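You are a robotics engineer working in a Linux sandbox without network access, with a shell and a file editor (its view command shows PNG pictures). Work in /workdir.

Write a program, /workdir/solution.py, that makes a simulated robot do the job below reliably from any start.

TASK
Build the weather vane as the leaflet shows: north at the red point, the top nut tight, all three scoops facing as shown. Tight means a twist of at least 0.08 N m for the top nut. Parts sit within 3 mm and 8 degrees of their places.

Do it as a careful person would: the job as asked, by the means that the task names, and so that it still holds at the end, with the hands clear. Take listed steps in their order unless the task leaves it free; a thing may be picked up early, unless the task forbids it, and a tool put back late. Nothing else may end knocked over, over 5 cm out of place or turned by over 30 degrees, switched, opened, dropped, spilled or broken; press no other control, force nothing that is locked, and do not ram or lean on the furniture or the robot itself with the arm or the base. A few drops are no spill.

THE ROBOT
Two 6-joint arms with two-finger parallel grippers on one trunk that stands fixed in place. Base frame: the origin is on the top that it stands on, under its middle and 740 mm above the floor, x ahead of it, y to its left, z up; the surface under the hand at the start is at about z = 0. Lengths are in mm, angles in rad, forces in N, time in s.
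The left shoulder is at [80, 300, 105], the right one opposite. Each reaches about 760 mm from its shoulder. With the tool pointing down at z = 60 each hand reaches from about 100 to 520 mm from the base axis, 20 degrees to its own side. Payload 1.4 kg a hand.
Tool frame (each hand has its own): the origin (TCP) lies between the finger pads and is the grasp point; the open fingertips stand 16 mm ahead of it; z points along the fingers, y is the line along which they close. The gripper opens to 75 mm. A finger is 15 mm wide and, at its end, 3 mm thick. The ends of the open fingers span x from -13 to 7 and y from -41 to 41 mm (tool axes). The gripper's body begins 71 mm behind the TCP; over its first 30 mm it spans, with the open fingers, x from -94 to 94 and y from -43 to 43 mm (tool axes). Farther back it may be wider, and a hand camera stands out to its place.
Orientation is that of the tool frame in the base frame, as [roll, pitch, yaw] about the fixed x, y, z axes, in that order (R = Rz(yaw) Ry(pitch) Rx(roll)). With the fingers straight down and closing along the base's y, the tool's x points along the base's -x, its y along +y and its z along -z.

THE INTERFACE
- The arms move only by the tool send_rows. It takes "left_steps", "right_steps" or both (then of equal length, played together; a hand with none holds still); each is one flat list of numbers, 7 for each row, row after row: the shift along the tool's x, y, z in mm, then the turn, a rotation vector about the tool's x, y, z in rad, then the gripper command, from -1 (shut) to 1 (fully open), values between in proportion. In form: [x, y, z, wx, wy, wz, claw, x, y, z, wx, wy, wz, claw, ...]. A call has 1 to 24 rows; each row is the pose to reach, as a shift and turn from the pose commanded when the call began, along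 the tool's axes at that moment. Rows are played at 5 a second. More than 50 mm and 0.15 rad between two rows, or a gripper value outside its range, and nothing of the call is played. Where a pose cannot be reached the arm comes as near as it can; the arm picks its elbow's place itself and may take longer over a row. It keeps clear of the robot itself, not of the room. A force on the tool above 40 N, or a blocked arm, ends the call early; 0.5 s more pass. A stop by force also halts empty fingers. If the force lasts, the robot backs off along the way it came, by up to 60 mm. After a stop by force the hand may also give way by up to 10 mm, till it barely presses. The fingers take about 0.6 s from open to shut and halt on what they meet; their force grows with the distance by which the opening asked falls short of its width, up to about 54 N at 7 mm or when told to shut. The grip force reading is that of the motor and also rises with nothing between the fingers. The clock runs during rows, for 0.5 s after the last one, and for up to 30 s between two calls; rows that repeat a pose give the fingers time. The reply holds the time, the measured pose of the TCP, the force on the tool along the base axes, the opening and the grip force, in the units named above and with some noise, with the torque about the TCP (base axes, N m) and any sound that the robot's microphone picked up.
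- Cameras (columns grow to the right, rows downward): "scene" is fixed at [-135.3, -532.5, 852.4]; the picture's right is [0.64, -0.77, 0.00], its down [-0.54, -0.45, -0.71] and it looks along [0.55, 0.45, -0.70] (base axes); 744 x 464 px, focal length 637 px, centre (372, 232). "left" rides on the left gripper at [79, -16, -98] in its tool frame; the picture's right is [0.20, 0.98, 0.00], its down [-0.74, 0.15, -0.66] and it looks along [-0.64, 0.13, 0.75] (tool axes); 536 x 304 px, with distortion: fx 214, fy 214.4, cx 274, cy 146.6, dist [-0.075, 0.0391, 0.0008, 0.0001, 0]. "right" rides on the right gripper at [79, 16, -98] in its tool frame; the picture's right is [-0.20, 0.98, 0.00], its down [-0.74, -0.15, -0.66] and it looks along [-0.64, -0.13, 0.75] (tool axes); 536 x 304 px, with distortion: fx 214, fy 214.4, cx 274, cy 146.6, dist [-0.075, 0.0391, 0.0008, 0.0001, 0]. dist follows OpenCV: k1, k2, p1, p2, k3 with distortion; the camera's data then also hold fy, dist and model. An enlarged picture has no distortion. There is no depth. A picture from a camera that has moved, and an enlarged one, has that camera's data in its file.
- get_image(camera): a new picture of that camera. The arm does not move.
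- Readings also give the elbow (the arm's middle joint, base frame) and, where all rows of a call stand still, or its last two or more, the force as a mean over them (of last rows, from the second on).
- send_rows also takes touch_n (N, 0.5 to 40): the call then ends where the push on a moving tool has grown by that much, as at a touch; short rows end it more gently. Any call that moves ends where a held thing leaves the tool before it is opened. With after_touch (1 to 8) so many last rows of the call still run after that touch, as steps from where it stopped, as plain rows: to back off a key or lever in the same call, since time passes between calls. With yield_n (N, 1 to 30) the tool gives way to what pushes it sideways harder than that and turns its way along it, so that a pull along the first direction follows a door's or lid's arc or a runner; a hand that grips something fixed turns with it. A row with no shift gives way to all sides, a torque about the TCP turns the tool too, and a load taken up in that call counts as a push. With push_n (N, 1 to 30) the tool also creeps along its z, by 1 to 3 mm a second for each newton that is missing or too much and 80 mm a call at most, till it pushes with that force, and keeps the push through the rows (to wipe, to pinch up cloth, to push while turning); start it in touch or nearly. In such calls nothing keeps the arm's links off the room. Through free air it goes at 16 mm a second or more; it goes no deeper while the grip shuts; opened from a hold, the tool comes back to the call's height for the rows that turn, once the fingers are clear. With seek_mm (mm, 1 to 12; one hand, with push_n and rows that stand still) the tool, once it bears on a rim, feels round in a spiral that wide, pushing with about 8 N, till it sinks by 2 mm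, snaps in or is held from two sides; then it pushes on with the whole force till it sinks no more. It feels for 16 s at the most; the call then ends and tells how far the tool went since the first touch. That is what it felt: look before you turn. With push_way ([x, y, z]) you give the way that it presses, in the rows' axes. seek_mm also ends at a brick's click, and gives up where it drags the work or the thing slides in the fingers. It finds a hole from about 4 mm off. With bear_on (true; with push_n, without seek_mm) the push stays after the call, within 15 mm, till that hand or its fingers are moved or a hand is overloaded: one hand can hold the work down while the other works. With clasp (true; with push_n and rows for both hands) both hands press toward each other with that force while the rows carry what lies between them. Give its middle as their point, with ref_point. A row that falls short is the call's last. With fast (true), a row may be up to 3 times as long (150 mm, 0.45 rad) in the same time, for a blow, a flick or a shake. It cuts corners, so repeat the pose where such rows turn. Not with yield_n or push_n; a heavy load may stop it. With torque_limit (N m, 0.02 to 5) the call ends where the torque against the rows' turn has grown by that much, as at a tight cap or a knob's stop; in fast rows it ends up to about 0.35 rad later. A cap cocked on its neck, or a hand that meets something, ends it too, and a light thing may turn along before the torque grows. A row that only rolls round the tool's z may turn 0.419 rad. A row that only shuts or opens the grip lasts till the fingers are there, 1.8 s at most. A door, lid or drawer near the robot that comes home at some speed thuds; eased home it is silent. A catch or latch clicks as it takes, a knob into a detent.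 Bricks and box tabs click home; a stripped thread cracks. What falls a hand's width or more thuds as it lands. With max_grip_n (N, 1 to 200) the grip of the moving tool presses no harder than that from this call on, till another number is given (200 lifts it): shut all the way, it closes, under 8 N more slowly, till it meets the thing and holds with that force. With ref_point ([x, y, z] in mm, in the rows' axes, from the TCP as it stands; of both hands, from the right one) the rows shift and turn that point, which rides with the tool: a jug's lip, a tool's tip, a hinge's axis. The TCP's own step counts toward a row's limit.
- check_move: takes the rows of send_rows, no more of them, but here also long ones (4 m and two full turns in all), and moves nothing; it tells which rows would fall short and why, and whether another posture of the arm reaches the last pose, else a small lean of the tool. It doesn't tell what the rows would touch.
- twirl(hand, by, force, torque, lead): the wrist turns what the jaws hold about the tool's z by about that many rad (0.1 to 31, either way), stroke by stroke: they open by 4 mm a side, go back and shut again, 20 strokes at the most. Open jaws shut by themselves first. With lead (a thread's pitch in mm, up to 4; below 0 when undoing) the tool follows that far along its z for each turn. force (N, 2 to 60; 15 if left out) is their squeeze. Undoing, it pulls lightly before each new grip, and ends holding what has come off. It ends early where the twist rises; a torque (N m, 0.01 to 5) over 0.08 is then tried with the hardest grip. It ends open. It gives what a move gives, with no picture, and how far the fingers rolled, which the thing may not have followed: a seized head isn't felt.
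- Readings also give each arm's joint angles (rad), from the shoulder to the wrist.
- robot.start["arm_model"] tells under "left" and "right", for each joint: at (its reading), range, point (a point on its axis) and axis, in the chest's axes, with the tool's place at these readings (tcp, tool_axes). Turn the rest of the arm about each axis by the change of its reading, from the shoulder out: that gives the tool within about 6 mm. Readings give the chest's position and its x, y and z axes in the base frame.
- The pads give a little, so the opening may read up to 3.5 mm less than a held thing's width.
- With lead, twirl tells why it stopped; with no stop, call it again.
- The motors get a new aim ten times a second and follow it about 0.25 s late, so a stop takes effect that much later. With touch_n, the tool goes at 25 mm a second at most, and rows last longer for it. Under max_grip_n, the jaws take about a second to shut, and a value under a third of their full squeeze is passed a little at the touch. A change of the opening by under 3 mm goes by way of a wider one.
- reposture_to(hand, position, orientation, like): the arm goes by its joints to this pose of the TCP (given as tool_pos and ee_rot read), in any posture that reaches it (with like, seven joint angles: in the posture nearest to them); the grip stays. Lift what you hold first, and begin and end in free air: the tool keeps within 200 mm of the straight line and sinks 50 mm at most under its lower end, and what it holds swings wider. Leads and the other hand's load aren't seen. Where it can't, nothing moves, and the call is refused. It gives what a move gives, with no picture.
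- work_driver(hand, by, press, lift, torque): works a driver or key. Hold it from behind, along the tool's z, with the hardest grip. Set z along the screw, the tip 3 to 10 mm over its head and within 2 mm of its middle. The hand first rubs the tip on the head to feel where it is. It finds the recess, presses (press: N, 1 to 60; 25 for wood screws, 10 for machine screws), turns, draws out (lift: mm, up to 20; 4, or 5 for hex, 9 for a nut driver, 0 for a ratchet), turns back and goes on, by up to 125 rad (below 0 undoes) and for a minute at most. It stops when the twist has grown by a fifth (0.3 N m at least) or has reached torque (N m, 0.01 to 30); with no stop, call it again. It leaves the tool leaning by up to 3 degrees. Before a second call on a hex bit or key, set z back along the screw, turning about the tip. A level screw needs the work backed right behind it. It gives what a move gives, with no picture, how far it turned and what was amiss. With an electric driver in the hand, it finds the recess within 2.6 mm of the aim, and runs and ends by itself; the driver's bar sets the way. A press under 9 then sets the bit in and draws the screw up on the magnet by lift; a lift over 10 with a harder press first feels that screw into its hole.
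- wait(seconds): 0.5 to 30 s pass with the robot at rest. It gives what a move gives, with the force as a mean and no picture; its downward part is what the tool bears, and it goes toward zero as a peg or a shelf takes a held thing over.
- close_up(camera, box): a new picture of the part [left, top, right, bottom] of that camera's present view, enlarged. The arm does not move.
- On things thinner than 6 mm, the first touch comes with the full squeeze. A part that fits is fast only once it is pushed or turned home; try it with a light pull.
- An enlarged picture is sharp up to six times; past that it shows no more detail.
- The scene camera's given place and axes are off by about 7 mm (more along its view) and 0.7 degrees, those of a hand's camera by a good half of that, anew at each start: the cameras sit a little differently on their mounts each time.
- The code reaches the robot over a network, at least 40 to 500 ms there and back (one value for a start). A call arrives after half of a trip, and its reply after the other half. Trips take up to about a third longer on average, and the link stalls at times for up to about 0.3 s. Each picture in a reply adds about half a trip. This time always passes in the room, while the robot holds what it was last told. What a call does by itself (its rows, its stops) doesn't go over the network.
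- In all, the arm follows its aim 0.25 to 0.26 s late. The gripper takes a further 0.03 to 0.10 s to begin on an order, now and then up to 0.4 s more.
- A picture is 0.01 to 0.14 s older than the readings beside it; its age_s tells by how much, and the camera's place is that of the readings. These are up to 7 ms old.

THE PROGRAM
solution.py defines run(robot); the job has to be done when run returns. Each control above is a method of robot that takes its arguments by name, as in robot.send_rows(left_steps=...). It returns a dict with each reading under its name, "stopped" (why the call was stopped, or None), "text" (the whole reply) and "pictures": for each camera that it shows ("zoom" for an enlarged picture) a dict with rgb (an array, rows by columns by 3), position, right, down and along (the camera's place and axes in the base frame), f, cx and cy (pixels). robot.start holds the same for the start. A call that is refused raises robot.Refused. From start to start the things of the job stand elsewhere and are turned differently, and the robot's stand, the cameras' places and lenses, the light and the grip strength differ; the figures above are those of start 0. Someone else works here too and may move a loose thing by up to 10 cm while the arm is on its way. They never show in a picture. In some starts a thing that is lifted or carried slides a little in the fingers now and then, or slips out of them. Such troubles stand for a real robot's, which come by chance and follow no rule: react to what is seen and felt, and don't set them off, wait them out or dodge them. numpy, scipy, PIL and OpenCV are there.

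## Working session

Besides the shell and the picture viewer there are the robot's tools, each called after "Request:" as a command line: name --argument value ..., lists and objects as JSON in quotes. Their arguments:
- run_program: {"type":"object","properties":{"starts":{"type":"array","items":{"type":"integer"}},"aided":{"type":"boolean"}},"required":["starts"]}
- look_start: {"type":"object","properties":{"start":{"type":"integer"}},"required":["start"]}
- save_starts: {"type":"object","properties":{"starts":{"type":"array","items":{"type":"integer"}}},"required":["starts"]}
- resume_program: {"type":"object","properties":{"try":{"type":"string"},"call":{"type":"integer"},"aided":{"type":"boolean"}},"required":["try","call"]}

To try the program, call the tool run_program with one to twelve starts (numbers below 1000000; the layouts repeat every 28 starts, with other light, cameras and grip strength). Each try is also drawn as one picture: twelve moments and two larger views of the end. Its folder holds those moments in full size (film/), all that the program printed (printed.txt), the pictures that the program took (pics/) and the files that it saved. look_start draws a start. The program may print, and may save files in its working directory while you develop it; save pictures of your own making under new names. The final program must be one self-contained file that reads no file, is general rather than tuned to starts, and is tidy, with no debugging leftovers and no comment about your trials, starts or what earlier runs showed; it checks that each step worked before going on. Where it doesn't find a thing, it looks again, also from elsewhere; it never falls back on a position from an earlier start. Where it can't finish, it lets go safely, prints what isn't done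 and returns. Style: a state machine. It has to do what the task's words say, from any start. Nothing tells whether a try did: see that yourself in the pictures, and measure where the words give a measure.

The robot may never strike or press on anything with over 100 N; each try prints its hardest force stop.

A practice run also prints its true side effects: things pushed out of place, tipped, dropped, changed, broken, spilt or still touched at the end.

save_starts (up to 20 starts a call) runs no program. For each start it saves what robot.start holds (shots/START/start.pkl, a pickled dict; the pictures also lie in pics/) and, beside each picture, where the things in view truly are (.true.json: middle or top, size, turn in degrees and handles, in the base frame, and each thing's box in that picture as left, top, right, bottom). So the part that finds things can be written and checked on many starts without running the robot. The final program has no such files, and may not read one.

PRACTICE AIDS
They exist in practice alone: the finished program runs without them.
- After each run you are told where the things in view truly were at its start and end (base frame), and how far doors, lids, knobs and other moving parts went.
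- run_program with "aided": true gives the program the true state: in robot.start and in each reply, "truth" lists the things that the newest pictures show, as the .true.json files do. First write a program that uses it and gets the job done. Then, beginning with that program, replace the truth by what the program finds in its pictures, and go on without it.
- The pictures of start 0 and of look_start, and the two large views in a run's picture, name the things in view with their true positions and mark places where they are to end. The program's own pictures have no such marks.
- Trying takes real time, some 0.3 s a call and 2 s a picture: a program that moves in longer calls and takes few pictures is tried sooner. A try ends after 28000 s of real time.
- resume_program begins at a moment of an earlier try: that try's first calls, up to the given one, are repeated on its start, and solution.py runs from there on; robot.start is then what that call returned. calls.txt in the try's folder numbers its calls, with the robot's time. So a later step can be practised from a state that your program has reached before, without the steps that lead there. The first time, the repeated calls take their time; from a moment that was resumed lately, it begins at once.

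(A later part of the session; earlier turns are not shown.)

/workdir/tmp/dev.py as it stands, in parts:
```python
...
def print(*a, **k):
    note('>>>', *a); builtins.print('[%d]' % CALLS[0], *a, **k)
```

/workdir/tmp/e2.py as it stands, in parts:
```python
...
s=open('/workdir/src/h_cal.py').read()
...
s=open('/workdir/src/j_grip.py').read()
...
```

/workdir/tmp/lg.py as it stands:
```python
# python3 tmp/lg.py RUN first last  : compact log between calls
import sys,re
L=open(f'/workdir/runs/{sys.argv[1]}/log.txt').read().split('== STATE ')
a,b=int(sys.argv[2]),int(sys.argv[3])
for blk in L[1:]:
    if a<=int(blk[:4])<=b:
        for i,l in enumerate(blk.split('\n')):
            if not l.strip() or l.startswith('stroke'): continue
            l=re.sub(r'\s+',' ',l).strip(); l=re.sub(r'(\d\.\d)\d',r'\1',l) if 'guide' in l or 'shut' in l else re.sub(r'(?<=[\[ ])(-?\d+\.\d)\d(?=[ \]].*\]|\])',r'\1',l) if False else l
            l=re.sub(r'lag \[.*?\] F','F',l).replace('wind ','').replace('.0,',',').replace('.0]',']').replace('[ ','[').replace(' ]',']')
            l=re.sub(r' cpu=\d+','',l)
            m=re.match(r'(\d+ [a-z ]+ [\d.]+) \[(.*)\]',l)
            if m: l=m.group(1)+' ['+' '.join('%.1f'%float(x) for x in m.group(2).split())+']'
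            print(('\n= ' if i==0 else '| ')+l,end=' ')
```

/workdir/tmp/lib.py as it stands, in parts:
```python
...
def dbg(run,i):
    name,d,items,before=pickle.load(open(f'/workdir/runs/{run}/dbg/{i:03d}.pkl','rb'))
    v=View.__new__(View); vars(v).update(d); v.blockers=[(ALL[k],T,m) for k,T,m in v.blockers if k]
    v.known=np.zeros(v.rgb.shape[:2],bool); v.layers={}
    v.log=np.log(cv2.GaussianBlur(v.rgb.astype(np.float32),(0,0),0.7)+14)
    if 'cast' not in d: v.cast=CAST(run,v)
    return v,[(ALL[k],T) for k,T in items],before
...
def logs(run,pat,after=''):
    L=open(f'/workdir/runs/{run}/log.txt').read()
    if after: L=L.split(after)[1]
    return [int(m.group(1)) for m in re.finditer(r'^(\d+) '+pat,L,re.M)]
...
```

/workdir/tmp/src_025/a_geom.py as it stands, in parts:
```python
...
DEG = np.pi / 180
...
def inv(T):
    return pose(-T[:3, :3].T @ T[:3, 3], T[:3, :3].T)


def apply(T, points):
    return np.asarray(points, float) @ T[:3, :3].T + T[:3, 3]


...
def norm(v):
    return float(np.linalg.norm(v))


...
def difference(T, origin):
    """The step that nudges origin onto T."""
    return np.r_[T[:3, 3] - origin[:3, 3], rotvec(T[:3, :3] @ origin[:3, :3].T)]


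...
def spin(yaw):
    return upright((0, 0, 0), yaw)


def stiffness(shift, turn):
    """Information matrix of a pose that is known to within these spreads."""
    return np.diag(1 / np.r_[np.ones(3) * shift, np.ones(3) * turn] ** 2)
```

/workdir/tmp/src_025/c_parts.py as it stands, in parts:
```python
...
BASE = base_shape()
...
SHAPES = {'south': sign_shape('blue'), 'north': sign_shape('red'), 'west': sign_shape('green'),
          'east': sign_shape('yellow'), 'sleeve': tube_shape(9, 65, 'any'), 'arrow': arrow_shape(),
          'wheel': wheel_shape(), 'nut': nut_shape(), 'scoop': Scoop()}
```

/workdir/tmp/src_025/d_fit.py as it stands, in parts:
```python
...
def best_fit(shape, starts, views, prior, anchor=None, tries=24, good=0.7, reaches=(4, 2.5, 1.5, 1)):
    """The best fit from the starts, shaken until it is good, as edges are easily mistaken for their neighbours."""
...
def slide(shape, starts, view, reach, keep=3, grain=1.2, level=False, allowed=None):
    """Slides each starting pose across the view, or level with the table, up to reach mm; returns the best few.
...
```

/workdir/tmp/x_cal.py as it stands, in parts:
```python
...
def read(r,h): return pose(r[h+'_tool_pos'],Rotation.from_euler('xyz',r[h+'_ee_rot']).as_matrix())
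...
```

View /workdir/tmp/a.png

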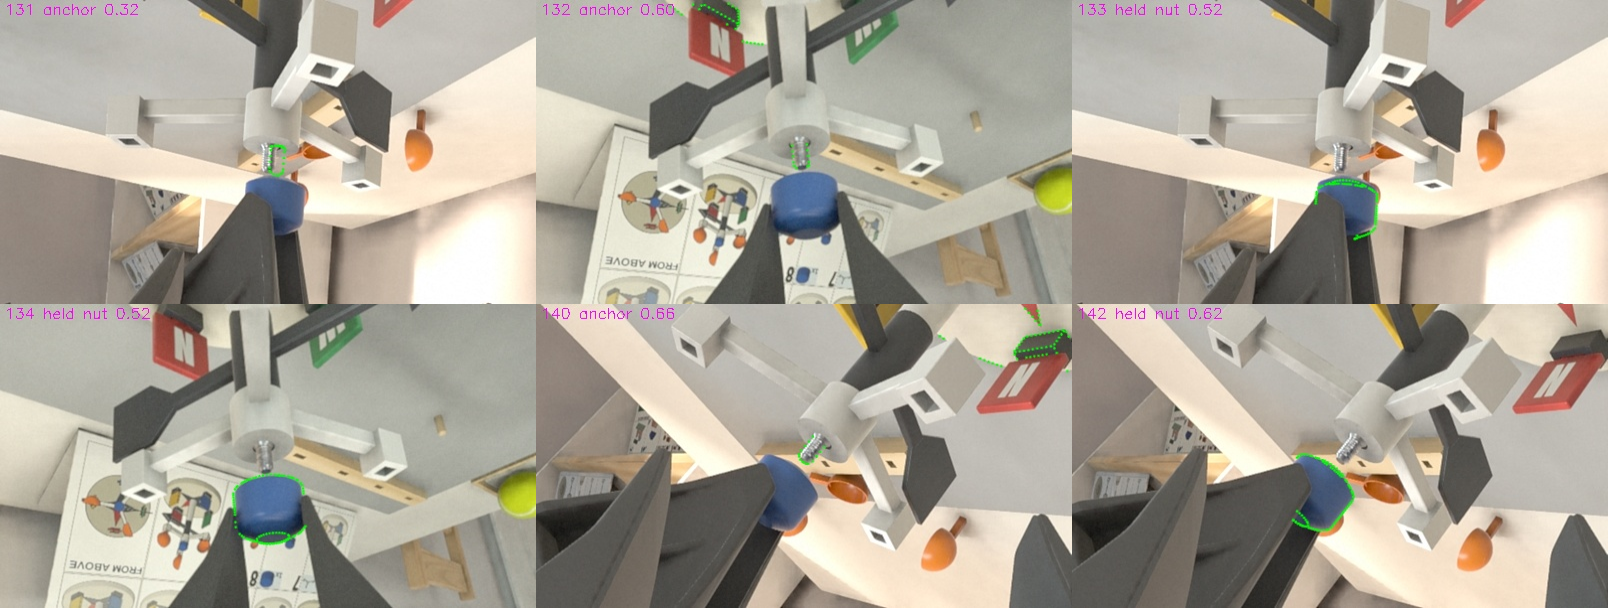

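```bash
cd /workdir; cat > tmp/t6.py <<'EOF'
exec(open('/workdir/tmp/lib.py').read())
from multiprocessing import Pool
def one(a):
    run,i=a
    out=[]
    L=open(f'/workdir/runs/{run}/log.txt').read()
    tr=re.findall(r'truth \d+ top nut \[(.*?)\]',L.split('\n%03d anchor'%i)[0])[-1]
    b=re.findall(r'truth \d+ mast sleeve \[(.*?)\]',L.split('\n%03d anchor'%i)[0])[-1]
    tr=np.array(eval(tr))-np.array(eval(b))
    for mode in ('base',0.15,1.7):
        vs=[];sc=[]
        for k in (0,1):
            v0,items,base=dbg(run,i+k); v,it,before=dbg(run,i+2+k)
            if mode!='base':
                W=SHAPES['wheel']; wheel=[T for s,T,m in v0.blockers if s is W][0]
                v0.blockers=[x for x in v0.blockers if x[0] is not W]+[(BASE,base,0.5)]
                starts=[wheel]+[s.pose for s in slide(W,[wheel@spin(a*DEG) for a in (-6,-3,0,3,6)],v0,7,1,0.8)]
                f=best_fit(W,starts,[v0],stiffness(1.4,np.array([mode,mode,4])*DEG),tries=6,good=0.62,reaches=(3,2,1.2,0.8))
                wheel=wheel@spin(difference(f.pose,wheel)[5])
                v.pose=wheel@inv(f.pose)@v0.pose; sc.append('%.2f/%.1f'%(f.score,norm(difference(f.pose,wheel)[3:5])/DEG))
            vs.append(v)
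        S=SHAPES['nut']; T=it[0][1]
        g=best_fit(S,[T],vs,stiffness(3,0.7*DEG),tries=12,good=0.7,reaches=(3,2,1.2,0.8))
        out.append('%s %.2f %s'%(' '.join(sc),g.score,np.round(apply(g.pose,11*Z)[:2]-base[:2,3],1)))
    return run[4:],i,tr[:2],' | '.join(out)
jobs=[]
for r in sorted(glob.glob('/workdir/runs/025*')):
    r=r.split('/')[-1]
    A=logs(r,'anchor'); H=logs(r,'held nut')
    jobs+=[(r,i) for i in A if i+1 in A and i+2 in H and i+3 in H][1::2]
with Pool(2) as p:
    for o in p.map(one,jobs): print(*o)
EOF
time python3 tmp/t6.py; python3 tmp/lg.py 025_start124 255 276 | cut -c1-1500 | grep fit_; python3 tmp/lg.py 025_start125 310 324 | grep fit_ | cut -c1-1300
```

```text
start113 131 [3. 1.]  0.53 [0.2 0.1] | 0.62/0.1 0.64/0.1 0.59 [2.4 1.6] | 0.62/0.3 0.65/0.3 0.57 [2.4 1.8]
start113 140 [ 0. -1.]  0.62 [0.4 0.1] | 0.62/0.1 0.65/0.1 0.63 [-0.2 -0.7] | 0.63/0.3 0.65/0.3 0.62 [-0.3 -0.6]
start115 135 [-2.  4.]  0.50 [-2.6  2.1] | 0.66/0.0 0.53/0.0 0.62 [-2.2  3.4] | 0.67/0.4 0.53/1.9 0.47 [-3.6  4.1]
start116 129 [-1.  0.]  0.54 [-0.2  0.1] | 0.62/0.1 0.62/0.0 0.67 [-0.2  0. ] | 0.65/0.4 0.63/0.1 0.67 [-0.3  0. ]
start117 127 [ 0. -2.]  0.64 [ 0.3 -0.4] | 0.72/0.0 0.68/0.0 0.64 [ 0.6 -0.8] | 0.71/0.1 0.68/0.2 0.64 [ 0.6 -0.9]
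start119 121 [0. 1.]  0.65 [0.1 1.9] | 0.71/0.1 0.69/0.0 0.63 [0.3 1.5] | 0.71/0.2 0.71/0.2 0.61 [0.3 1.4]
start121 187 [0. 1.]  0.61 [-0.3 -0.3] | 0.57/0.0 0.68/0.0 0.64 [-1.3  0.4] | 0.57/0.1 0.68/0.1 0.64 [-1.3  0.4]
start122 155 [-2.  0.]  0.55 [-2.4 -0.3] | 0.66/0.0 0.71/0.0 0.56 [-2.1  0.2] | 0.65/0.1 0.69/0.2 0.57 [-2.1  0.3]
start123 135 [-3. -1.]  0.65 [-2.   1.5] | 0.66/0.1 0.70/0.0 0.74 [-2.   0.4] | 0.69/0.4 0.70/0.0 0.74 [-2.2  0.3]
start124 131 [-1.  0.]  0.54 [-1.6 -1. ] | 0.76/0.1 0.61/0.1 0.55 [-0.8 -0.5] | 0.77/0.3 0.60/0.3 0.54 [-0.9 -0.5]
start124 140 [-1.  2.]  0.60 [-0.5  0.8] | 0.71/0.1 0.62/0.0 0.59 [-0.8  0.6] | 0.72/0.2 0.62/0.2 0.59 [-0.8  0.6]
start125 139 [ 0. -2.]  0.52 [-1.5 -1.6] | 0.61/0.1 0.70/0.0 0.57 [-0.3 -2.5] | 0.62/0.2 0.70/0.3 0.57 [-0.4 -2.4]
start125 148 [0. 0.]  0.58 [ 0.4 -0.5] | 0.69/0.0 0.62/0.0 0.67 [ 0.  -0.1] | 0.70/0.2 0.63/0.2 0.67 [ 0.  -0.2]
start126 152 [ 0. -1.]  0.69 [ 0.2 -1.1] | 0.60/0.0 0.70/0.0 0.70 [ 0.1 -1.4] | 0.60/0.2 0.71/0.2 0.70 [ 0.  -1.4]
= 0264_fit_wheel t=593 | truth 267 three-armed wheel [313, 10, 190] 119.0 0 | 104 anchor 0.70 [-3.4 -2.1 -0.5 0.0 -0.1 0.1] | 105 anchor 0.43 [0.5 0.8 -1.3 0.1 0.0 0.1] | 106 held wheel 0.48 [1.5 -0.2 0.4 0.0 -0.3 -0.7] | 107 held wheel 0.48 [1.5 -0.2 0.4 0.0 -0.3 -0.7] | truth 270 three-armed wheel [311, 11, 181] 120.0 1 | 108 anchor 0.75 [-3.3 -2.0 -0.3 0.1 -0.1 0.1] | 109 anchor 0.41 [-0.4 0.6 -0.1 -0.0 -0.0 -0.0] | 110 held wheel 0.56 [0.1 -0.5 -0.8 -0.1 -0.1 0.2] | 111 held wheel 0.56 [0.1 -0.5 -0.8 -0.1 -0.1 0.2] | [272 t613] guide [34. -0.] h=30.9 F [1.4 1.2 1.4] w 23.1 18.4 [0.8 -1.8 30.9 -0.4 0.1 -0.2] | [273 t614] guide [34. -0.] h=31.4 F [-0.9 -1.8 -1.7] w 23.1 17.9 [0.3 -1.7 31.4 -0.5 0.2 -0.2] | [274 t616] guide [34. -0.] h=35.6 F [-0.5 -2.1 -2.5] w 23.1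 18.4 [-0.7 -0.0 35.6 -0.2 0.1 -0.2] | [275 t617] guide [34. -0.] h=35.7 F [-0.8 -1.0 -1.4] w 23.1 18.0 [-0.4 0. 35.7 -0.1 0.0 -0.2] | [276 t620] guide [27. -0.8] h=30.1 F [2.3 2.4 3.9] w 23.1 17.5 [-0.1 1.0 30.0 -0.1 0.0 -0.2] | [277 t625] guide [27. -0.8] h=29.9 F [-0.1 0.7 0.6] w 23.1 18.0 [-0.5 5.4 29.8 0.7 -0.1 0.2] | >>> Setback: the wheel does not go in. 
= 0314_fit_nut t=666 | truth 316 top nut [321, 45, 190] 120.0 1 | 135 anchor 0.38 [0.1 -0.0 -0.2 0.0 0.0 -0.0] | 136 anchor 0.62 [0.9 0.6 0.7 -0.0 0.0 0.0] | 137 held nut 0.62 [-2.0 0.1 -0.2 0.1 -0.2 0.0] | 138 held nut 0.62 [-2.0 0.1 -0.2 0.1 -0.2 0.0] | truth 319 top nut [320, 48, 184] 121.0 0 | 139 anchor 0.39 [0.1 0.6 1.4 -0.0 0.0 -0.0] | 140 anchor 0.67 [1.4 0.5 0.5 -0.0 -0.0 0.0] | 141 held nut 0.52 [-0.5 0.0 -0.1 0.9 1.4 0.0] | 142 held nut 0.52 [-0.5 0.0 -0.1 0.9 1.4 0.0] | [321 t678] guide [13. -0.] h=11.3 F [1.9 -2.7 2.1] w 24.9 21.8 [-0.8 -0.2 11.3 0.3 0.5 -0] | [322 t680] guide [13. -0.] h=11.3 F [-1.0 0.6 -1.7] w 24.9 21.2 [-0.8 -0.1 11.3 0.3 0.5 -0] | [323 t681] guide [13. -0.] h=12.2 F [-1.6 1.0 -2.4] w 24.9 21.5 [0.1 0.4 12.1 0.3 0.4 0.1] | [324 t684] guide [6.5 -2.5] h=9.9 F [-1.2 1.7 1.1] w 24.9 21.3 [-0.1 0.8 9.9 0.1 0.2 -0] | [325 t690] guide [6.5 -2.5] h=10.1 F [1.9 -1.9 3.1] w 24.9 21.1 [5.6 -4.6 10.0 -0.7 -0.7 -0] | >>> Setback: the nut does not go in. 
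real	0m9.765s
user	0m16.883s
sys	0m0.116s
```

```bash
cd /workdir && wc src/*.py && cat src/m_states.py
```

```text
   104    320   2415 src/a_geom.py
   158    847   6635 src/b_shape.py
    83    512   4117 src/c_parts.py
   256   1768  14071 src/d_fit.py
   135    947   6136 src/e_kin.py
   221   1293  10813 src/f_arm.py
   334   1982  16755 src/g_room.py
   144    889   7244 src/h_cal.py
   273   2089  15710 src/i_find.py
   254   1812  14523 src/j_grip.py
   266   1917  14105 src/k_work.py
   327   2046  15785 src/l_hand.py
   303   1530  14297 src/m_states.py
  2858  17952 142606 total


# ---------------------------------------------------------------- the job

class Builder:
    """The job as a state machine: each state is a method that returns the next one."""

    MOST_STATES, MOST_SETBACKS, MOST_SETBACKS_A_PART = 600, 40, 12

    def __init__(self, robot):
        link = Link(robot)
        self.robot, self.room = robot, Room([Arm(link, 'left'), Arm(link, 'right')])
        self.troubles = Setback, robot.Refused, ValueError
        self.calibrated = self.tight = self.relaying = False
        self.thing = self.plan = self.failed = self.unreviewed = None
        self.fit_tries = self.wheel_turns = self.handovers = 0
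        self.setbacks, self.relays = collections.Counter(), collections.Counter()

    @property
    def holder(self):
        return next((arm for arm in self.room.arms if arm.held), None)

    def run(self, state):
        for _ in range(self.MOST_STATES):
            try:
                checkpoint(self, state)
                state = state()
            except self.troubles as trouble:
                note(traceback.format_exc() if isinstance(trouble, ValueError) else '')
                self.count(trouble)
                self.failed, state = state, self.recover
            if not state or self.setbacks[self.thing] > self.MOST_SETBACKS_A_PART or self.setbacks.total() > self.MOST_SETBACKS:
                break
        self.finish()

    def count(self, setback):
        print(f'Setback: {setback}.')
        self.setbacks[self.thing] += 1

    def calibrate(self):
        """Finds the base, and learns by it how the arms differ from their readings."""
        if self.room.base is None:
            find_base(self.room)
        for arm in self.room.arms:
            learn_arm(self.room, arm)
            self.room.park(arm)
        self.calibrated = True
        return self.survey

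    def survey(self):
        survey(self.room, self.room.things, False)
        return self.choose

    def choose(self):
        """Takes up the next step of the leaflet; after the last, all that could come off is looked at once more."""
        room = self.room
        if room.part('nut').fitted and not self.tight:
            self.thing = room.part('nut')
            return self.tighten
        todo = [thing for thing in room.things if not thing.fitted]
        if todo:
            alike = [thing for thing in todo if thing.kind == todo[0].kind]
            self.thing = min(alike, key=lambda t: (self.setbacks[t] // 3, t is not self.thing, t.pose is None))
            self.unreviewed, self.wheel_turns = None, 0
            if self.thing.kind == 'scoop':
                find_wheel(room)
            return self.locate
        if self.unreviewed is None:
            self.unreviewed = [thing for thing in room.things[::-1] if thing.kind in (*SIGNS, 'nut', 'scoop')]
        if not self.unreviewed:
            return None
        self.thing = self.unreviewed[0]
        return self.check

    def locate(self):
        """Looks at the part from close by, and searches for it if it is not where it was; at last on the vane."""
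        room, thing = self.room, self.thing
        for fallen in (None, thing.last is not None, True):
            if fallen is not None:
                survey(room, [thing], fallen, thing.last)
            if thing.pose is not None and inspect(room, thing):
                return self.prepare
        if thing.last is not None:
            seat = seat_near(room, thing, pose(thing.last))
            if norm(apply(seat, thing.shape.middle) - thing.last) < 40:
                thing.pose, thing.fitted = seat, True
        raise Setback(f'the {thing.kind} is not found')

    def prepare(self):
        """Chooses a hand and a grip that take the part to its place: at once, by way of a spot, or of the other hand."""
        room, thing, best = self.room, self.thing, (np.inf, None, None)
        room.bound_leaflet()
        goal = goal_of(room, thing, None if thing.fitted else 0.6 + 1.5 * self.wheel_turns)
        either_end = thing.kind == 'sleeve' and thing.pose[2, 2] < 0.9
        starts = [thing.pose, thing.pose @ SLEEVE_FLIP] if either_end else [thing.pose]
        ways = (Planner.plan, 0), (plan_relay, 2 + 2 * self.relays[thing]), (plan_handover, 3)
        for daring, (way, extra) in itertools.product((False, True), ways):
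            extra += 8 * daring
            for start in starts if best[0] > extra + 2 else []:
                plan = way(Planner(room, thing, daring), start, goal)
                if plan and plan.cost + extra < best[0]:
                    best = plan.cost + extra, plan, way
        if best[1] is None:
            thing.pose = thing.pose if thing.fitted else None
            raise Setback(f'no grip is found for the {thing.kind}')
        self.plan, self.relaying, thing.pose = best[1], best[2] is plan_relay, best[1].start
        note('plan', thing.kind, self.plan.arm.name, 'cost %.1f lean %.0f' % (best[0], angle_between(self.plan.grip[:3, 2], -Z) / DEG), 'turn', round(self.plan.turn / DEG, 1), best[2].__name__)
        return self.turn if self.plan.turn else self.take

    def turn(self):
        """Brings a free socket of the wheel round to where the hand can serve it."""
        self.wheel_turns += 1
        if self.wheel_turns > 4:
            raise Setback('the wheel does not come round')
        turn_wheel(self.room, self.plan.turn)
        find_wheel(self.room)
        return self.prepare

    def take(self):
        """Picks the part up. Should it have to be taken again, another grip is favoured."""
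        room, thing, plan = self.room, self.thing, self.plan
        thing.tries.append((plan.arm.side, thing.pose @ plan.grip, 2))
        try:
            line_up(room, thing, plan)
        except Refusal:
            thing.tries.append((*thing.tries[-1][:2], 10))
            note('refused')
            if len(thing.tries) > 30:
                raise
            return self.prepare
        grasp(room, thing, plan)
        self.fit_tries = self.handovers = 0
        lift(room, plan.arm)
        return self.carry

    def carry(self):
        """Sees how the part lies in the hand and takes it to above its place, if it can go there so."""
        room, thing, arm = self.room, self.thing, self.holder
        seen = any(fit_held(room, arm, [arm.look(apply(arm.tool @ arm.grip, np.vstack(thing.shape.corners)), border)])
                   for border in (20, 45))
        if self.relaying or self.fit_tries > 5 or not seen:
            return self.put_down
        planner, goal = Planner(room, thing), goal_of(room, thing)
        plan = planner.plan_held(arm, goal)
        if (plan is None or plan.cost > 4) and self.handovers < 2:
            passing = Handover(planner, arm, goal).plan(inv(arm.grip), arm.reading('grip_width') + 1.5)
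            if passing and (plan is None or passing.cost + 2 < plan.cost):
                self.plan = passing
                return self.hand_over
        if plan is None:
            return self.put_down
        self.plan = plan
        self.go_above()
        return self.fit

    def go_above(self):
        arm, plan = self.plan.arm, self.plan
        q = arm.joints(raised_by(plan.seat @ inv(arm.grip), (plan.rise, plan.rise / 2, 0)))
        self.room.make_way(arm, q, arm.load())
        self.room.travel(arm, q[0])

    def hand_over(self):
        """Holds the part out, and takes it with the other hand by a grip that suits its place."""
        room, thing, plan, giver = self.room, self.thing, self.plan, self.holder
        self.handovers += 1
        room.send_away(plan.arm)
        room.travel(giver, giver.joints(plan.start @ inv(giver.grip)))
        fit_held(room, giver, [giver.look(apply(plan.start, np.vstack(thing.shape.corners)), 20)])
        thing.info = stiffness(2.5, 2 * DEG)
        approach(room, plan.arm, thing.pose @ plan.grip, plan.width + plan.spare)
        seen = look_at(room, plan.arm, thing)
        if seen is not None and norm(apply(seen, thing.shape.middle) - thing.centre) < 8:
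            thing.pose = seen
        grasp(room, thing, plan)
        let_go(giver)
        giver.glide(backed_by(giver.aimed, [35])[0], 8)
        room.park(giver)
        return self.carry

    def put_down(self):
        """Lays the held part on a free spot, to take it anew."""
        room, thing, arm, planned = self.room, self.thing, self.holder, self.relaying
        planner, places = Planner(room, thing), resting_places(room, thing)
        if planned:
            places = Goal([self.plan.seat, *places.poses], places.rise, np.r_[-5, places.costs])
        plan = planner.plan_held(arm, places) or planner.plan_held(arm, any_way_down(arm, places))
        if plan is None:
            raise Setback(f'the {thing.kind} cannot be laid down')
        self.plan, self.relaying = plan, True
        self.go_above()
        lay_down(arm, plan.seat)
        let_go(arm)
        thing.pose = plan.seat
        thing.last = thing.centre
        self.relays[thing] += 1
        withdraw(room, arm)
        if not planned or self.relays[thing] > 3:
            raise Setback(f'the {thing.kind} had to be laid down again')
        return self.locate

    def fit(self):
        """Lines the part up with its place by the cameras of both hands, and sets it there by feel."""
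        room, thing, arm = self.room, self.thing, self.holder
        self.fit_tries += 1
        target = room.part('wheel') if thing.kind == 'scoop' else room.base
        plug = SCOOP_PLUG if thing.kind == 'scoop' else SIGN_PLUG if thing.kind in SIGNS else None
        top, foot = (plug.depth, plug.foot) if plug else (MAST_TOP - STACK[thing.kind], np.eye(4))
        place, seat = inv(target.pose) @ self.plan.seat, self.plan.seat
        mouth = shifted(seat @ foot, top * Z)
        postures = arm.joints(raised_by(seat @ inv(arm.grip), (self.plan.rise, top / 2, 0)))
        lookers = side_view(room, arm, postures, apply(mouth, box(16, 16, (-12, 25))))
        points = apply(mouth, box(24, 24, (-50, 40)) if thing.kind in STACK else box(44, 44, (-16, 50)))
        for height in (top + 6, None):
            measure(room, arm, lookers, target, points)
            seat = target.pose @ place
            if height:
                arm.glide(shifted(seat, height * Z) @ inv(arm.grip), 4, 2)
        if plug:
            ways = tilt_ways(room, arm, seat, plug)
            home = plug_in(arm, seat, plug, ways[(self.fit_tries - 1) % len(ways)])
        elif thing.kind == 'nut':
            home, seat = start_nut(room, arm, seat), shifted(seat, NUT_TRAVEL * Z)
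        else:
            home = thread_on(arm, seat, top)
        if not home:
            raise Setback(f'the {thing.kind} does not go in')
        let_go(arm)
        thing.pose, thing.fitted = seat, True
        withdraw(room, arm)
        return self.check

    def check(self):
        """Looks whether the part sits at its place; one that does not is taken up again, or the nut turned on."""
        room, thing, astray = self.room, self.thing, []
        if thing.kind != 'nut':
            thing.pose = seat_near(room, thing, thing.pose)
        for attempt in range(5):
            arm = room.arms[attempt] if attempt < 2 else visit_fitted(room, thing, attempt)
            found = sight_fitted(room, arm, thing) if arm else None
            if found:
                step = difference(found.pose, thing.pose)
                if norm(step[:3]) < 2.6 and norm(step[3:5]) < 6 * DEG and (thing.kind in STACK or abs(step[5]) < 7 * DEG):
                    self.unreviewed = self.unreviewed and self.unreviewed[1:]
                    return self.choose
                astray.append(found)
        self.tight &= thing.kind != 'nut'
        if len(astray) < 2:
            thing.last, thing.pose, thing.fitted = thing.centre, None, False
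            raise Setback(f'the {thing.kind} is not seen at its place')
        thing.note(max(astray, key=lambda f: f.score))
        self.count(f'the {thing.kind} does not sit right')
        return self.choose if thing.kind == 'nut' else self.prepare

    def tighten(self):
        tighten_nut(self.room)
        self.tight = True
        return self.check

    def recover(self):
        """Frees the hands after a setback, and goes on from what is still held."""
        room, thing, holder = self.room, self.thing, self.holder
        if holder and holder.empty:
            thing.last, thing.fitted, holder.held, holder = holder.tool[:3, 3], self.failed == self.fit, None, None
            thing.pose = self.plan.seat if thing.fitted else None
        for arm in room.arms:
            if arm is not holder and room.base is not None:
                if arm.opening == 0 and not arm.empty:
                    let_go(arm)
                if room.clearance(arm, arm.q[None], arm.load(), room.obstacles(arm))[0] < 8:
                    withdraw(room, arm)
        if holder and self.failed != self.recover:
            lift(room, holder)
        if self.failed in (self.fit, self.check, self.tighten) and self.setbacks[thing] % 2 == 0:
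            follow_base(room, room.other(holder))
        if self.failed == self.fit and thing.kind == 'scoop':
            find_wheel(room)
        if holder or thing and thing.fitted:
            return self.carry if holder else self.check
        return self.choose if self.calibrated else self.calibrate

    def finish(self):
        """Leaves the hands empty and clear, and tells what is not done."""
        room = self.room
        if self.holder and not self.holder.empty:
            with contextlib.suppress(*self.troubles):
                self.put_down()
        for arm in room.arms:
            with contextlib.suppress(*self.troubles):
                if arm.held:
                    room.park(arm)
                    lower(room, arm)
            with contextlib.suppress(*self.troubles):
                if arm.opening == 0:
                    let_go(arm)
                    withdraw(room, arm)
                room.park(arm)
        undone = [thing.kind for thing in room.things if not thing.fitted] + ['tightening the nut'] * (not self.tight)
        print(f'Not done: {", ".join(undone)}.' if undone else 'The weather vane is built.')


def run(robot):
    builder = Builder(robot)
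    builder.run(builder.calibrate)
```

```bash
cd /workdir && cat src/l_hand.py
```

```text
# ---------------------------------------------------------------- handling the parts

GRIP_FORCES = {**dict.fromkeys((*SIGNS, 'scoop'), 30), **dict.fromkeys(STACK, 22)}


def approach(room, arm, tool, opening):
    """Brings the open hand to where it starts straight for a pose."""
    q = arm.joints(backed_by(tool, (BACK_OFF, BACK_OFF / 2, 0)))
    if slack(q).min() < 0:
        raise Refusal(f'the {arm.name} arm cannot reach that far')
    room.make_way(arm, q, arm.load(opening))
    room.travel(arm, q[0], opening, q[1:])


def line_up(room, thing, plan):
    """Brings the open hand in front of a part, until its camera sees the part where the hand is aimed."""
    for _ in range(3):
        approach(room, plan.arm, thing.pose @ plan.grip, plan.width + plan.spare)
        seen = look_at(room, plan.arm, thing)
        miss = np.inf if seen is None else norm(apply(seen, thing.shape.middle) - thing.centre)
        if miss > 14:
            break
        thing.pose = seen
        if miss < 5:
            return
    raise Setback(f'the {thing.kind} is not where it was')


def grasp(room, thing, plan):
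    """Moves the open fingers round a part and shuts them on it; for a low grip they feel their way to the floor."""
    arm, tool = plan.arm, thing.pose @ plan.grip
    balls = placed(finger_pair(plan.width), tool)
    height = (balls[:, 2] - balls[:, 3] - room.floor(balls[:, :3])).min()
    hover = shifted(tool, 4 * Z) if height < 3.5 else tool
    arm.glide(backed_by(hover, [25])[0], 20)
    arm.glide(hover, 8, 1)
    arm.settle(hover, 1.2)
    if height < 3.5:
        arm.glide(shifted(arm.aimed, -(height + 6.5) * Z), 4, 1)
    arm.set_jaws(0, 2, max_grip_n=GRIP_FORCES[thing.kind])
    report(arm, 'shut')
    width = arm.reading('grip_width')
    if arm.empty or not plan.width - 5 < width < plan.width + 2.5:
        raise Setback(f'the fingers have missed the {thing.kind}')
    offset = difference(inv(tool) @ arm.tool, np.eye(4)) * [1, 0, 1, 0, 1, 0]
    arm.held, arm.grip, thing.fitted = thing, inv(plan.grip @ nudged(np.eye(4), offset)), False


def lift(room, arm):
    """Raises the held part out of whatever it stands in or on."""
    part = arm.tool @ arm.grip
    local = apply(inv(room.base.pose), part[:3, 3])
    on_mast = arm.held.kind in STACK and norm(local[:2]) < 8
    height = max(MAST_TOP + 10 - local[2], 0) if on_mast else 20
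    way = part[:3, 2] if part[2, 2] > 0.96 and not on_mast else Z
    arm.glide(shifted(arm.tool, height * way), 5, 1)


def let_go(arm, spare=9):
    arm.set_jaws(min(arm.reading('grip_width') + 1.5 + spare, 75), 1)
    arm.held = None


def withdraw(room, arm):
    """Draws the empty hand away from what it is close to."""
    start, load, obstacles = arm.aimed, arm.load(), room.obstacles(arm)
    ways = [(way, length) for length in (35, 20) for way in (-start[:3, 2], unit(Z - start[:3, 2]), Z)]

    def merit(choice):
        q = arm.joints(np.array([shifted(start, choice[0] * choice[1] * share) for share in (0.3, 0.6, 1)]))
        return min(room.clearance(arm, q, load, obstacles, 10).min(), 1) + choice[1] / 30 if slack(q).min() > 0.01 else -np.inf

    way, length = max(ways, key=lambda choice: round(merit(choice), 1))
    if merit((way, length)) > -np.inf:
        arm.glide(shifted(start, way * length), 10, 1)


class Guide:
    """Leads the foot of a held part about its seat, while the springs of the arm's joints press it gently."""

    def __init__(self, arm, seat, foot=np.eye(4)):
        self.arm, self.seat, self.hold = arm, seat @ foot, arm.grip @ foot
        self.state = np.r_[difference(inv(self.seat) @ arm.aimed @ self.hold, np.eye(4)), np.zeros(3)]
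        self.bias = np.zeros(3)

    @property
    def place(self):
        return (inv(self.seat) @ self.arm.tool @ self.hold)[:3, 3]

    @property
    def height(self):
        return self.place[2]

    @staticmethod
    def stage(rows, height, down=0.0, shift=(0, 0), push=(0, 0), turn=(0, 0, 0)):
        """Where the foot is to be after some rows, and the forces with which it is to press; in the seat's frame."""
        return rows, np.r_[shift, height, turn, push, -down]

    def go(self, *stages, rest=2):
        """Plays stages. Returns how far the foot then stands above where it was sent."""
        rows = []
        for count, end in stages:
            for state in np.linspace(self.state, end, count + 1)[1:]:
                foot = self.seat @ pose(state[:3] + self.bias, rot(state[3:6]))
                rows.append(self.arm.pressing(foot @ inv(self.hold), foot[:3, 3], self.seat[:3, :3] @ state[6:]))
            self.state = end
        stopped = self.arm.play(rows, rest)
        report(self.arm, 'guide %s h=%.1f' % (self.state[[2, 8]], self.height), self.seat @ inv(self.hold) @ self.arm.grip)
        if stopped:
            raise Setback(f'the {self.arm.name} arm was held up ({stopped})')
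        return self.height - self.state[2]

    def hover(self, stage):
        """Plays a stage in free air, and makes up for how far the friction in the joints leaves the foot off."""
        self.go(stage)
        for _ in range(3):
            miss = self.state[:3] - self.place
            if norm(miss * [1, 1, 0.5]) < 1:
                break
            self.bias = np.clip(self.bias + 0.7 * miss, -4, 4)
            self.go((1, self.state))

    def sink(self, height, down, *stages, give=2.2):
        """Plays stages that end at a height; if the foot hangs, it is rubbed round. Returns whether it gets there."""
        if self.go(*stages) < give:
            return True
        rounds = [self.stage(1, height + 1, down, push=force * np.array([np.cos(angle), np.sin(angle)]))
                  for angle, force in zip(np.arange(20) * 0.65, np.linspace(0.8, 2.4, 20))]
        return self.go(*rounds, self.stage(2, height, down)) < give

    def relax(self):
        self.go(self.stage(3, max(self.height, 0), turn=self.state[3:6]), rest=1)


def thread_on(arm, seat, top):
    """Lowers a part over the tip of the mast, which stands top above its seat. Returns whether it gets home."""
    guide, stage = Guide(arm, seat), Guide.stage
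    guide.hover(stage(1, top + 3))
    if not (guide.sink(top - 4, 0.8, stage(5, top - 2), stage(3, top - 4, 0.8))
            and guide.sink(top - 15, 1.0, stage(5, top - 12, 0.5), stage(4, top - 15, 1.0))):
        return False
    for height in np.linspace(top - 15, 2, int(top / 45) + 2)[1:]:
        if not guide.sink(height, 0.5, stage(12, height, 0.5), give=4):
            return False
    guide.go(stage(4, 0, 2))
    guide.relax()
    return True


# How a tab or stem is set into its socket: its foot, how deep it goes, by how much it is tilted and set
# aside along x and y, how far its lowest corner then dips, and how hard it is swept across.
Plug = collections.namedtuple('Plug', 'foot depth tilts offsets dip sweep')
SIGN_PLUG = Plug(np.eye(4), SOCKET_TOP - DISC_TOP, np.array([7, 5]) * DEG, np.array([1.6, 2.2]), 0.0, 1.6)
SCOOP_PLUG = Plug(pose((STEM_BACK, 0, STEM_END)), WHEEL_SOCKET_TOP - WHEEL_SOCKET_FLOOR, np.array([18, 9]) * DEG,
                  np.array([2.4, 2.2]), 1.0, 1.6)


def tilt_of(plug, way):
    return np.cross(Z, np.r_[plug.tilts * way, 0])


def tilt_ways(room, arm, seat, plug):
    """The ways to which the held part can be tilted over its socket, the easiest first and then those across from it."""
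    ways = [np.array(way) for way in itertools.product((1, -1), repeat=2)]
    tools = np.array([seat @ plug.foot @ pose((plug.depth - 1) * Z, rot(tilt_of(plug, way))) @ inv(arm.grip @ plug.foot)
                      for way in ways])
    q = arm.joints(tools)
    good = slack(q) > 0.04
    gaps = room.clearance(arm, q[good], hand_balls(arm.side, arm.reading('grip_width')), room.obstacles(arm), 12)
    merits = np.minimum(slack(q[good]), 0.3) * 30 + gaps
    ways = [np.array(ways)[good][i] for i in np.argsort(-merits) if gaps[i] > 0.5] or [np.zeros(2)]
    return ways[:1] + sorted(ways[1:], key=lambda way: way[0] == ways[0][0])


def plug_in(arm, seat, plug, way):
    """Dips one corner of the tilted foot into the socket, sweeps it to the far wall, rights it and lets it sink."""
    guide, stage = Guide(arm, seat, plug.foot), Guide.stage
    top, tilt, aside, push = plug.depth - plug.dip, tilt_of(plug, way), -way * plug.offsets, way * plug.sweep
    guide.hover(stage(5, plug.depth + 4, 0, aside, turn=tilt))
    lag = guide.go(stage(5, top + 0.3, 2.5, aside, turn=tilt), stage(7, top - 0.5, 2.5, push=push, turn=tilt),
                   stage(5, top - 2.5, 3, push=0.7 * push, turn=tilt / 2), stage(5, top - 5, 3, push=0.25 * push))
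    if lag > 2.2 or not guide.sink(0, 3, stage(6, 0, 3)):
        return False
    beside = guide.go(stage(3, 0, 4.5)) < -7.5
    guide.relax()
    return not beside


def lay_down(arm, seat):
    guide = Guide(arm, seat)
    guide.go(Guide.stage(6, 4), Guide.stage(4, 0, 1))
    guide.relax()


def lower(room, arm):
    """Brings the held part straight down, as far as there is room."""
    q = arm.joints(raised_by(arm.aimed, -np.arange(0, 400, 3)))
    free = slack(q) > 0
    free[free] = room.clearance(arm, q[free], arm.load(), room.obstacles(arm)) > 0
    arm.follow(q[:max(np.argmin(np.r_[free, False]), 1)], 10, 1)


# ---------------------------------------------------------------- the nut

STROKE_STEP, ROW_TURN, NUT_TRAVEL = 5 * DEG, 0.13, 6.0
# The fingers slip on the nut at about three times the twist that is asked for, well short of turning the base.
TIGHTENING_GRIP, TIGHT_TWIST = 28, 0.085


def turning_room(room, arm, seat, grip, count):
    """The postures of a hand that turns the nut clockwise step by step, and which of them it can take."""
    q = arm.joints(np.array([seat @ spin(-STROKE_STEP * step) @ grip for step in range(count)]))
    free = comfort(q) > 0.03
    free[free] = room.clearance(arm, q[free], hand_balls(arm.side, 40), room.obstacles(but=[room.part('nut')]), 10) > 2
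    return q, free


def start_nut(room, arm, seat):
    """Sets the nut on the tip of the mast and gives it a first turn. Returns whether it took."""
    guide, stage, top = Guide(arm, seat), Guide.stage, MAST_TOP - STACK['nut']
    guide.hover(stage(1, top + 3))
    if not guide.sink(top - 3.5, 2.5, stage(5, top - 2, 1), stage(4, top - 3.5, 2.5), give=1.6):
        return False
    _, free = turning_room(room, arm, shifted(seat, NUT_TRAVEL * Z), inv(arm.grip), 20)
    span = max(np.argmin(np.r_[free, False]) - 1, 0) * STROKE_STEP
    guide.go(stage(int(span / ROW_TURN) + 1, guide.height - 0.3, 2.5, turn=-span * Z))
    guide.relax()
    return True


def plan_strokes(room, seat):
    """The arm and grip with the longest stroke: arm, grip, the nut's pose at its start, its span, its postures."""
    choices = []
    for arm, lean in itertools.product(room.arms, (25, 35, 45, 55)):
        grip = leaning(11 * Z, 0, lean * DEG) @ pose((3, 0, -6))
        q, free = turning_room(room, arm, seat, grip, 110)
        for first in np.nonzero(free)[0]:
            steps = min(np.argmin(np.r_[free[first:], False]) - 1, 26)
            start = seat @ spin(-STROKE_STEP * first)
            if steps > 5 and comfort(arm.joints(backed_by(start @ grip, (BACK_OFF,))))[0] > 0:
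                postures = q[first:first + steps + 1]
                merit = steps + 10 * comfort(postures).min() - abs(lean - 38) / 10
                choices.append((merit, arm, grip, start, steps * STROKE_STEP, postures))
    if not choices:
        raise Setback('no hand can turn the nut')
    return max(choices, key=lambda choice: choice[0])[1:]


def tighten_nut(room):
    """Turns the nut down stroke by stroke, until the last strokes meet enough more twist than the free ones."""
    nut, stage = room.part('nut'), Guide.stage
    seat = room.base.pose @ pose(STACK['nut'] * Z)
    height = float(np.clip(nut.pose[2, 3] - seat[2, 3], 0, NUT_TRAVEL))
    arm, grip, start, span, postures = plan_strokes(room, shifted(seat, 3 * Z))
    room.make_way(arm, postures, arm.load(40))
    start, rows = shifted(start, -3 * Z), int(span / ROW_TURN) + 1
    tool = shifted(start, height * Z) @ grip
    approach(room, arm, tool, 40)
    arm.glide(backed_by(tool, [25])[0], 20)
    arm.glide(tool, 8, 1)
    arm.grip = inv(grip)
    guide, free, last, tight = Guide(arm, start), [], [], False
    for _ in range(1 if height > 4 else 4):
        guide.go(stage(rows, height, turn=-span * Z))
        free.append(arm.reading('wrist_torque')[2])
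        guide.go(stage(rows, height), rest=0)
    for _ in range(int((NUT_TRAVEL + 3) * 2 * np.pi / span)):
        arm.set_jaws(0, 1, max_grip_n=TIGHTENING_GRIP)
        if abs(arm.reading('grip_width') - 25) > 3:
            raise Setback('the fingers have missed the nut')
        height = max(height - span / (2 * np.pi), 0)
        guide.go(stage(rows, height, 1, turn=-span * Z))
        (free if height > 2 else last).append(arm.reading('wrist_torque')[2])
        note('stroke', round(height, 1), 'torque', arm.reading('wrist_torque')[2], 'idle', round(np.median(free), 3))
        guide.go(stage(1, height, turn=-(span - 2 * DEG) * Z), rest=0)
        arm.set_jaws(40)
        nut.pose = shifted(seat, height * Z)
        tight = height == 0 and len(last) > 3 and np.mean(last[-4:]) - np.median(free) > TIGHT_TWIST
        if tight:
            break
        guide.go(stage(rows, height), rest=0)
    withdraw(room, arm)
    if not tight:
        raise Setback('the nut does not come tight')


# ---------------------------------------------------------------- turning the wheel

def plan_push(room, turn):
    """Postures in which shut fingertips come down beside a socket, push the wheel round and rise again; or None."""
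    wheel, rotor, way = room.part('wheel'), room.rotor(), np.sign(turn)
    turns = np.r_[np.zeros(4), np.linspace(0, turn, int(abs(turn) / 0.12) + 2), np.full(3, turn)]
    behind = np.r_[np.full(4, 14.0), np.zeros(len(turns) - 7), np.full(3, 9.0)] + 11.5
    heights = np.r_[50, 32, 15, np.zeros(len(turns) - 5), 20, 45] + 6.5
    moves, best = np.array([room.about_mast(-turn) for turn in turns]), (1.5, None, None)
    for arm, socket, lean, veer in itertools.product(room.arms, range(3), (20, 35, 50), (-30, 0, 30)):
        angles = socket * 2 * np.pi / 3 + turns - way * behind / 62
        tips = apply(wheel.pose, np.c_[62 * np.cos(angles), 62 * np.sin(angles), heights])
        heading = azimuth(tips.mean(0) - [60, 300 * arm.side, 0]) + veer * DEG
        q = arm.joints(np.array([leaning(tip, heading, lean * DEG) @ pose((-3, 0, -14)) for tip in tips]))
        if comfort(q).min() > 0.03:
            load = hand_balls(arm.side, 0)
            gap = room.clearance(arm, q, load, room.obstacles(but=rotor), 12).min() + 4
            centres, radii = arm.balls(q, load[load[:, 2] < -2])
            centres = centres @ moves[:, :3, :3].transpose(0, 2, 1) + moves[:, None, :3, 3]
            gap = min(gap, room.gaps(centres, radii, rotor[:1], 12).min() + 5, room.gaps(centres, radii, rotor[1:], 12).min() - 2)
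            best = max(best, (gap + 5 * min(comfort(q).min(), 0.3), arm, q), key=lambda choice: choice[0])
    return best[1:] if best[1] else None


def turn_wheel(room, turn):
    """Pushes the wheel round by this angle, or by as much of it as a hand can."""
    other_way = turn - np.sign(turn) * 2 * np.pi
    for angle in (turn, turn / 2, other_way, other_way / 2, turn / 3, other_way / 4):
        push = plan_push(room, angle)
        if push:
            arm, q = push
            room.send_away(room.other(arm))
            room.travel(arm, q[0], 0)
            arm.follow(q[1:4], 10)
            arm.follow(q[4:-3], 5, 2)
            turn_rotor(room, angle)
            arm.follow(q[-3:], 10)
            return
    raise Setback('no hand can turn the wheel')
```

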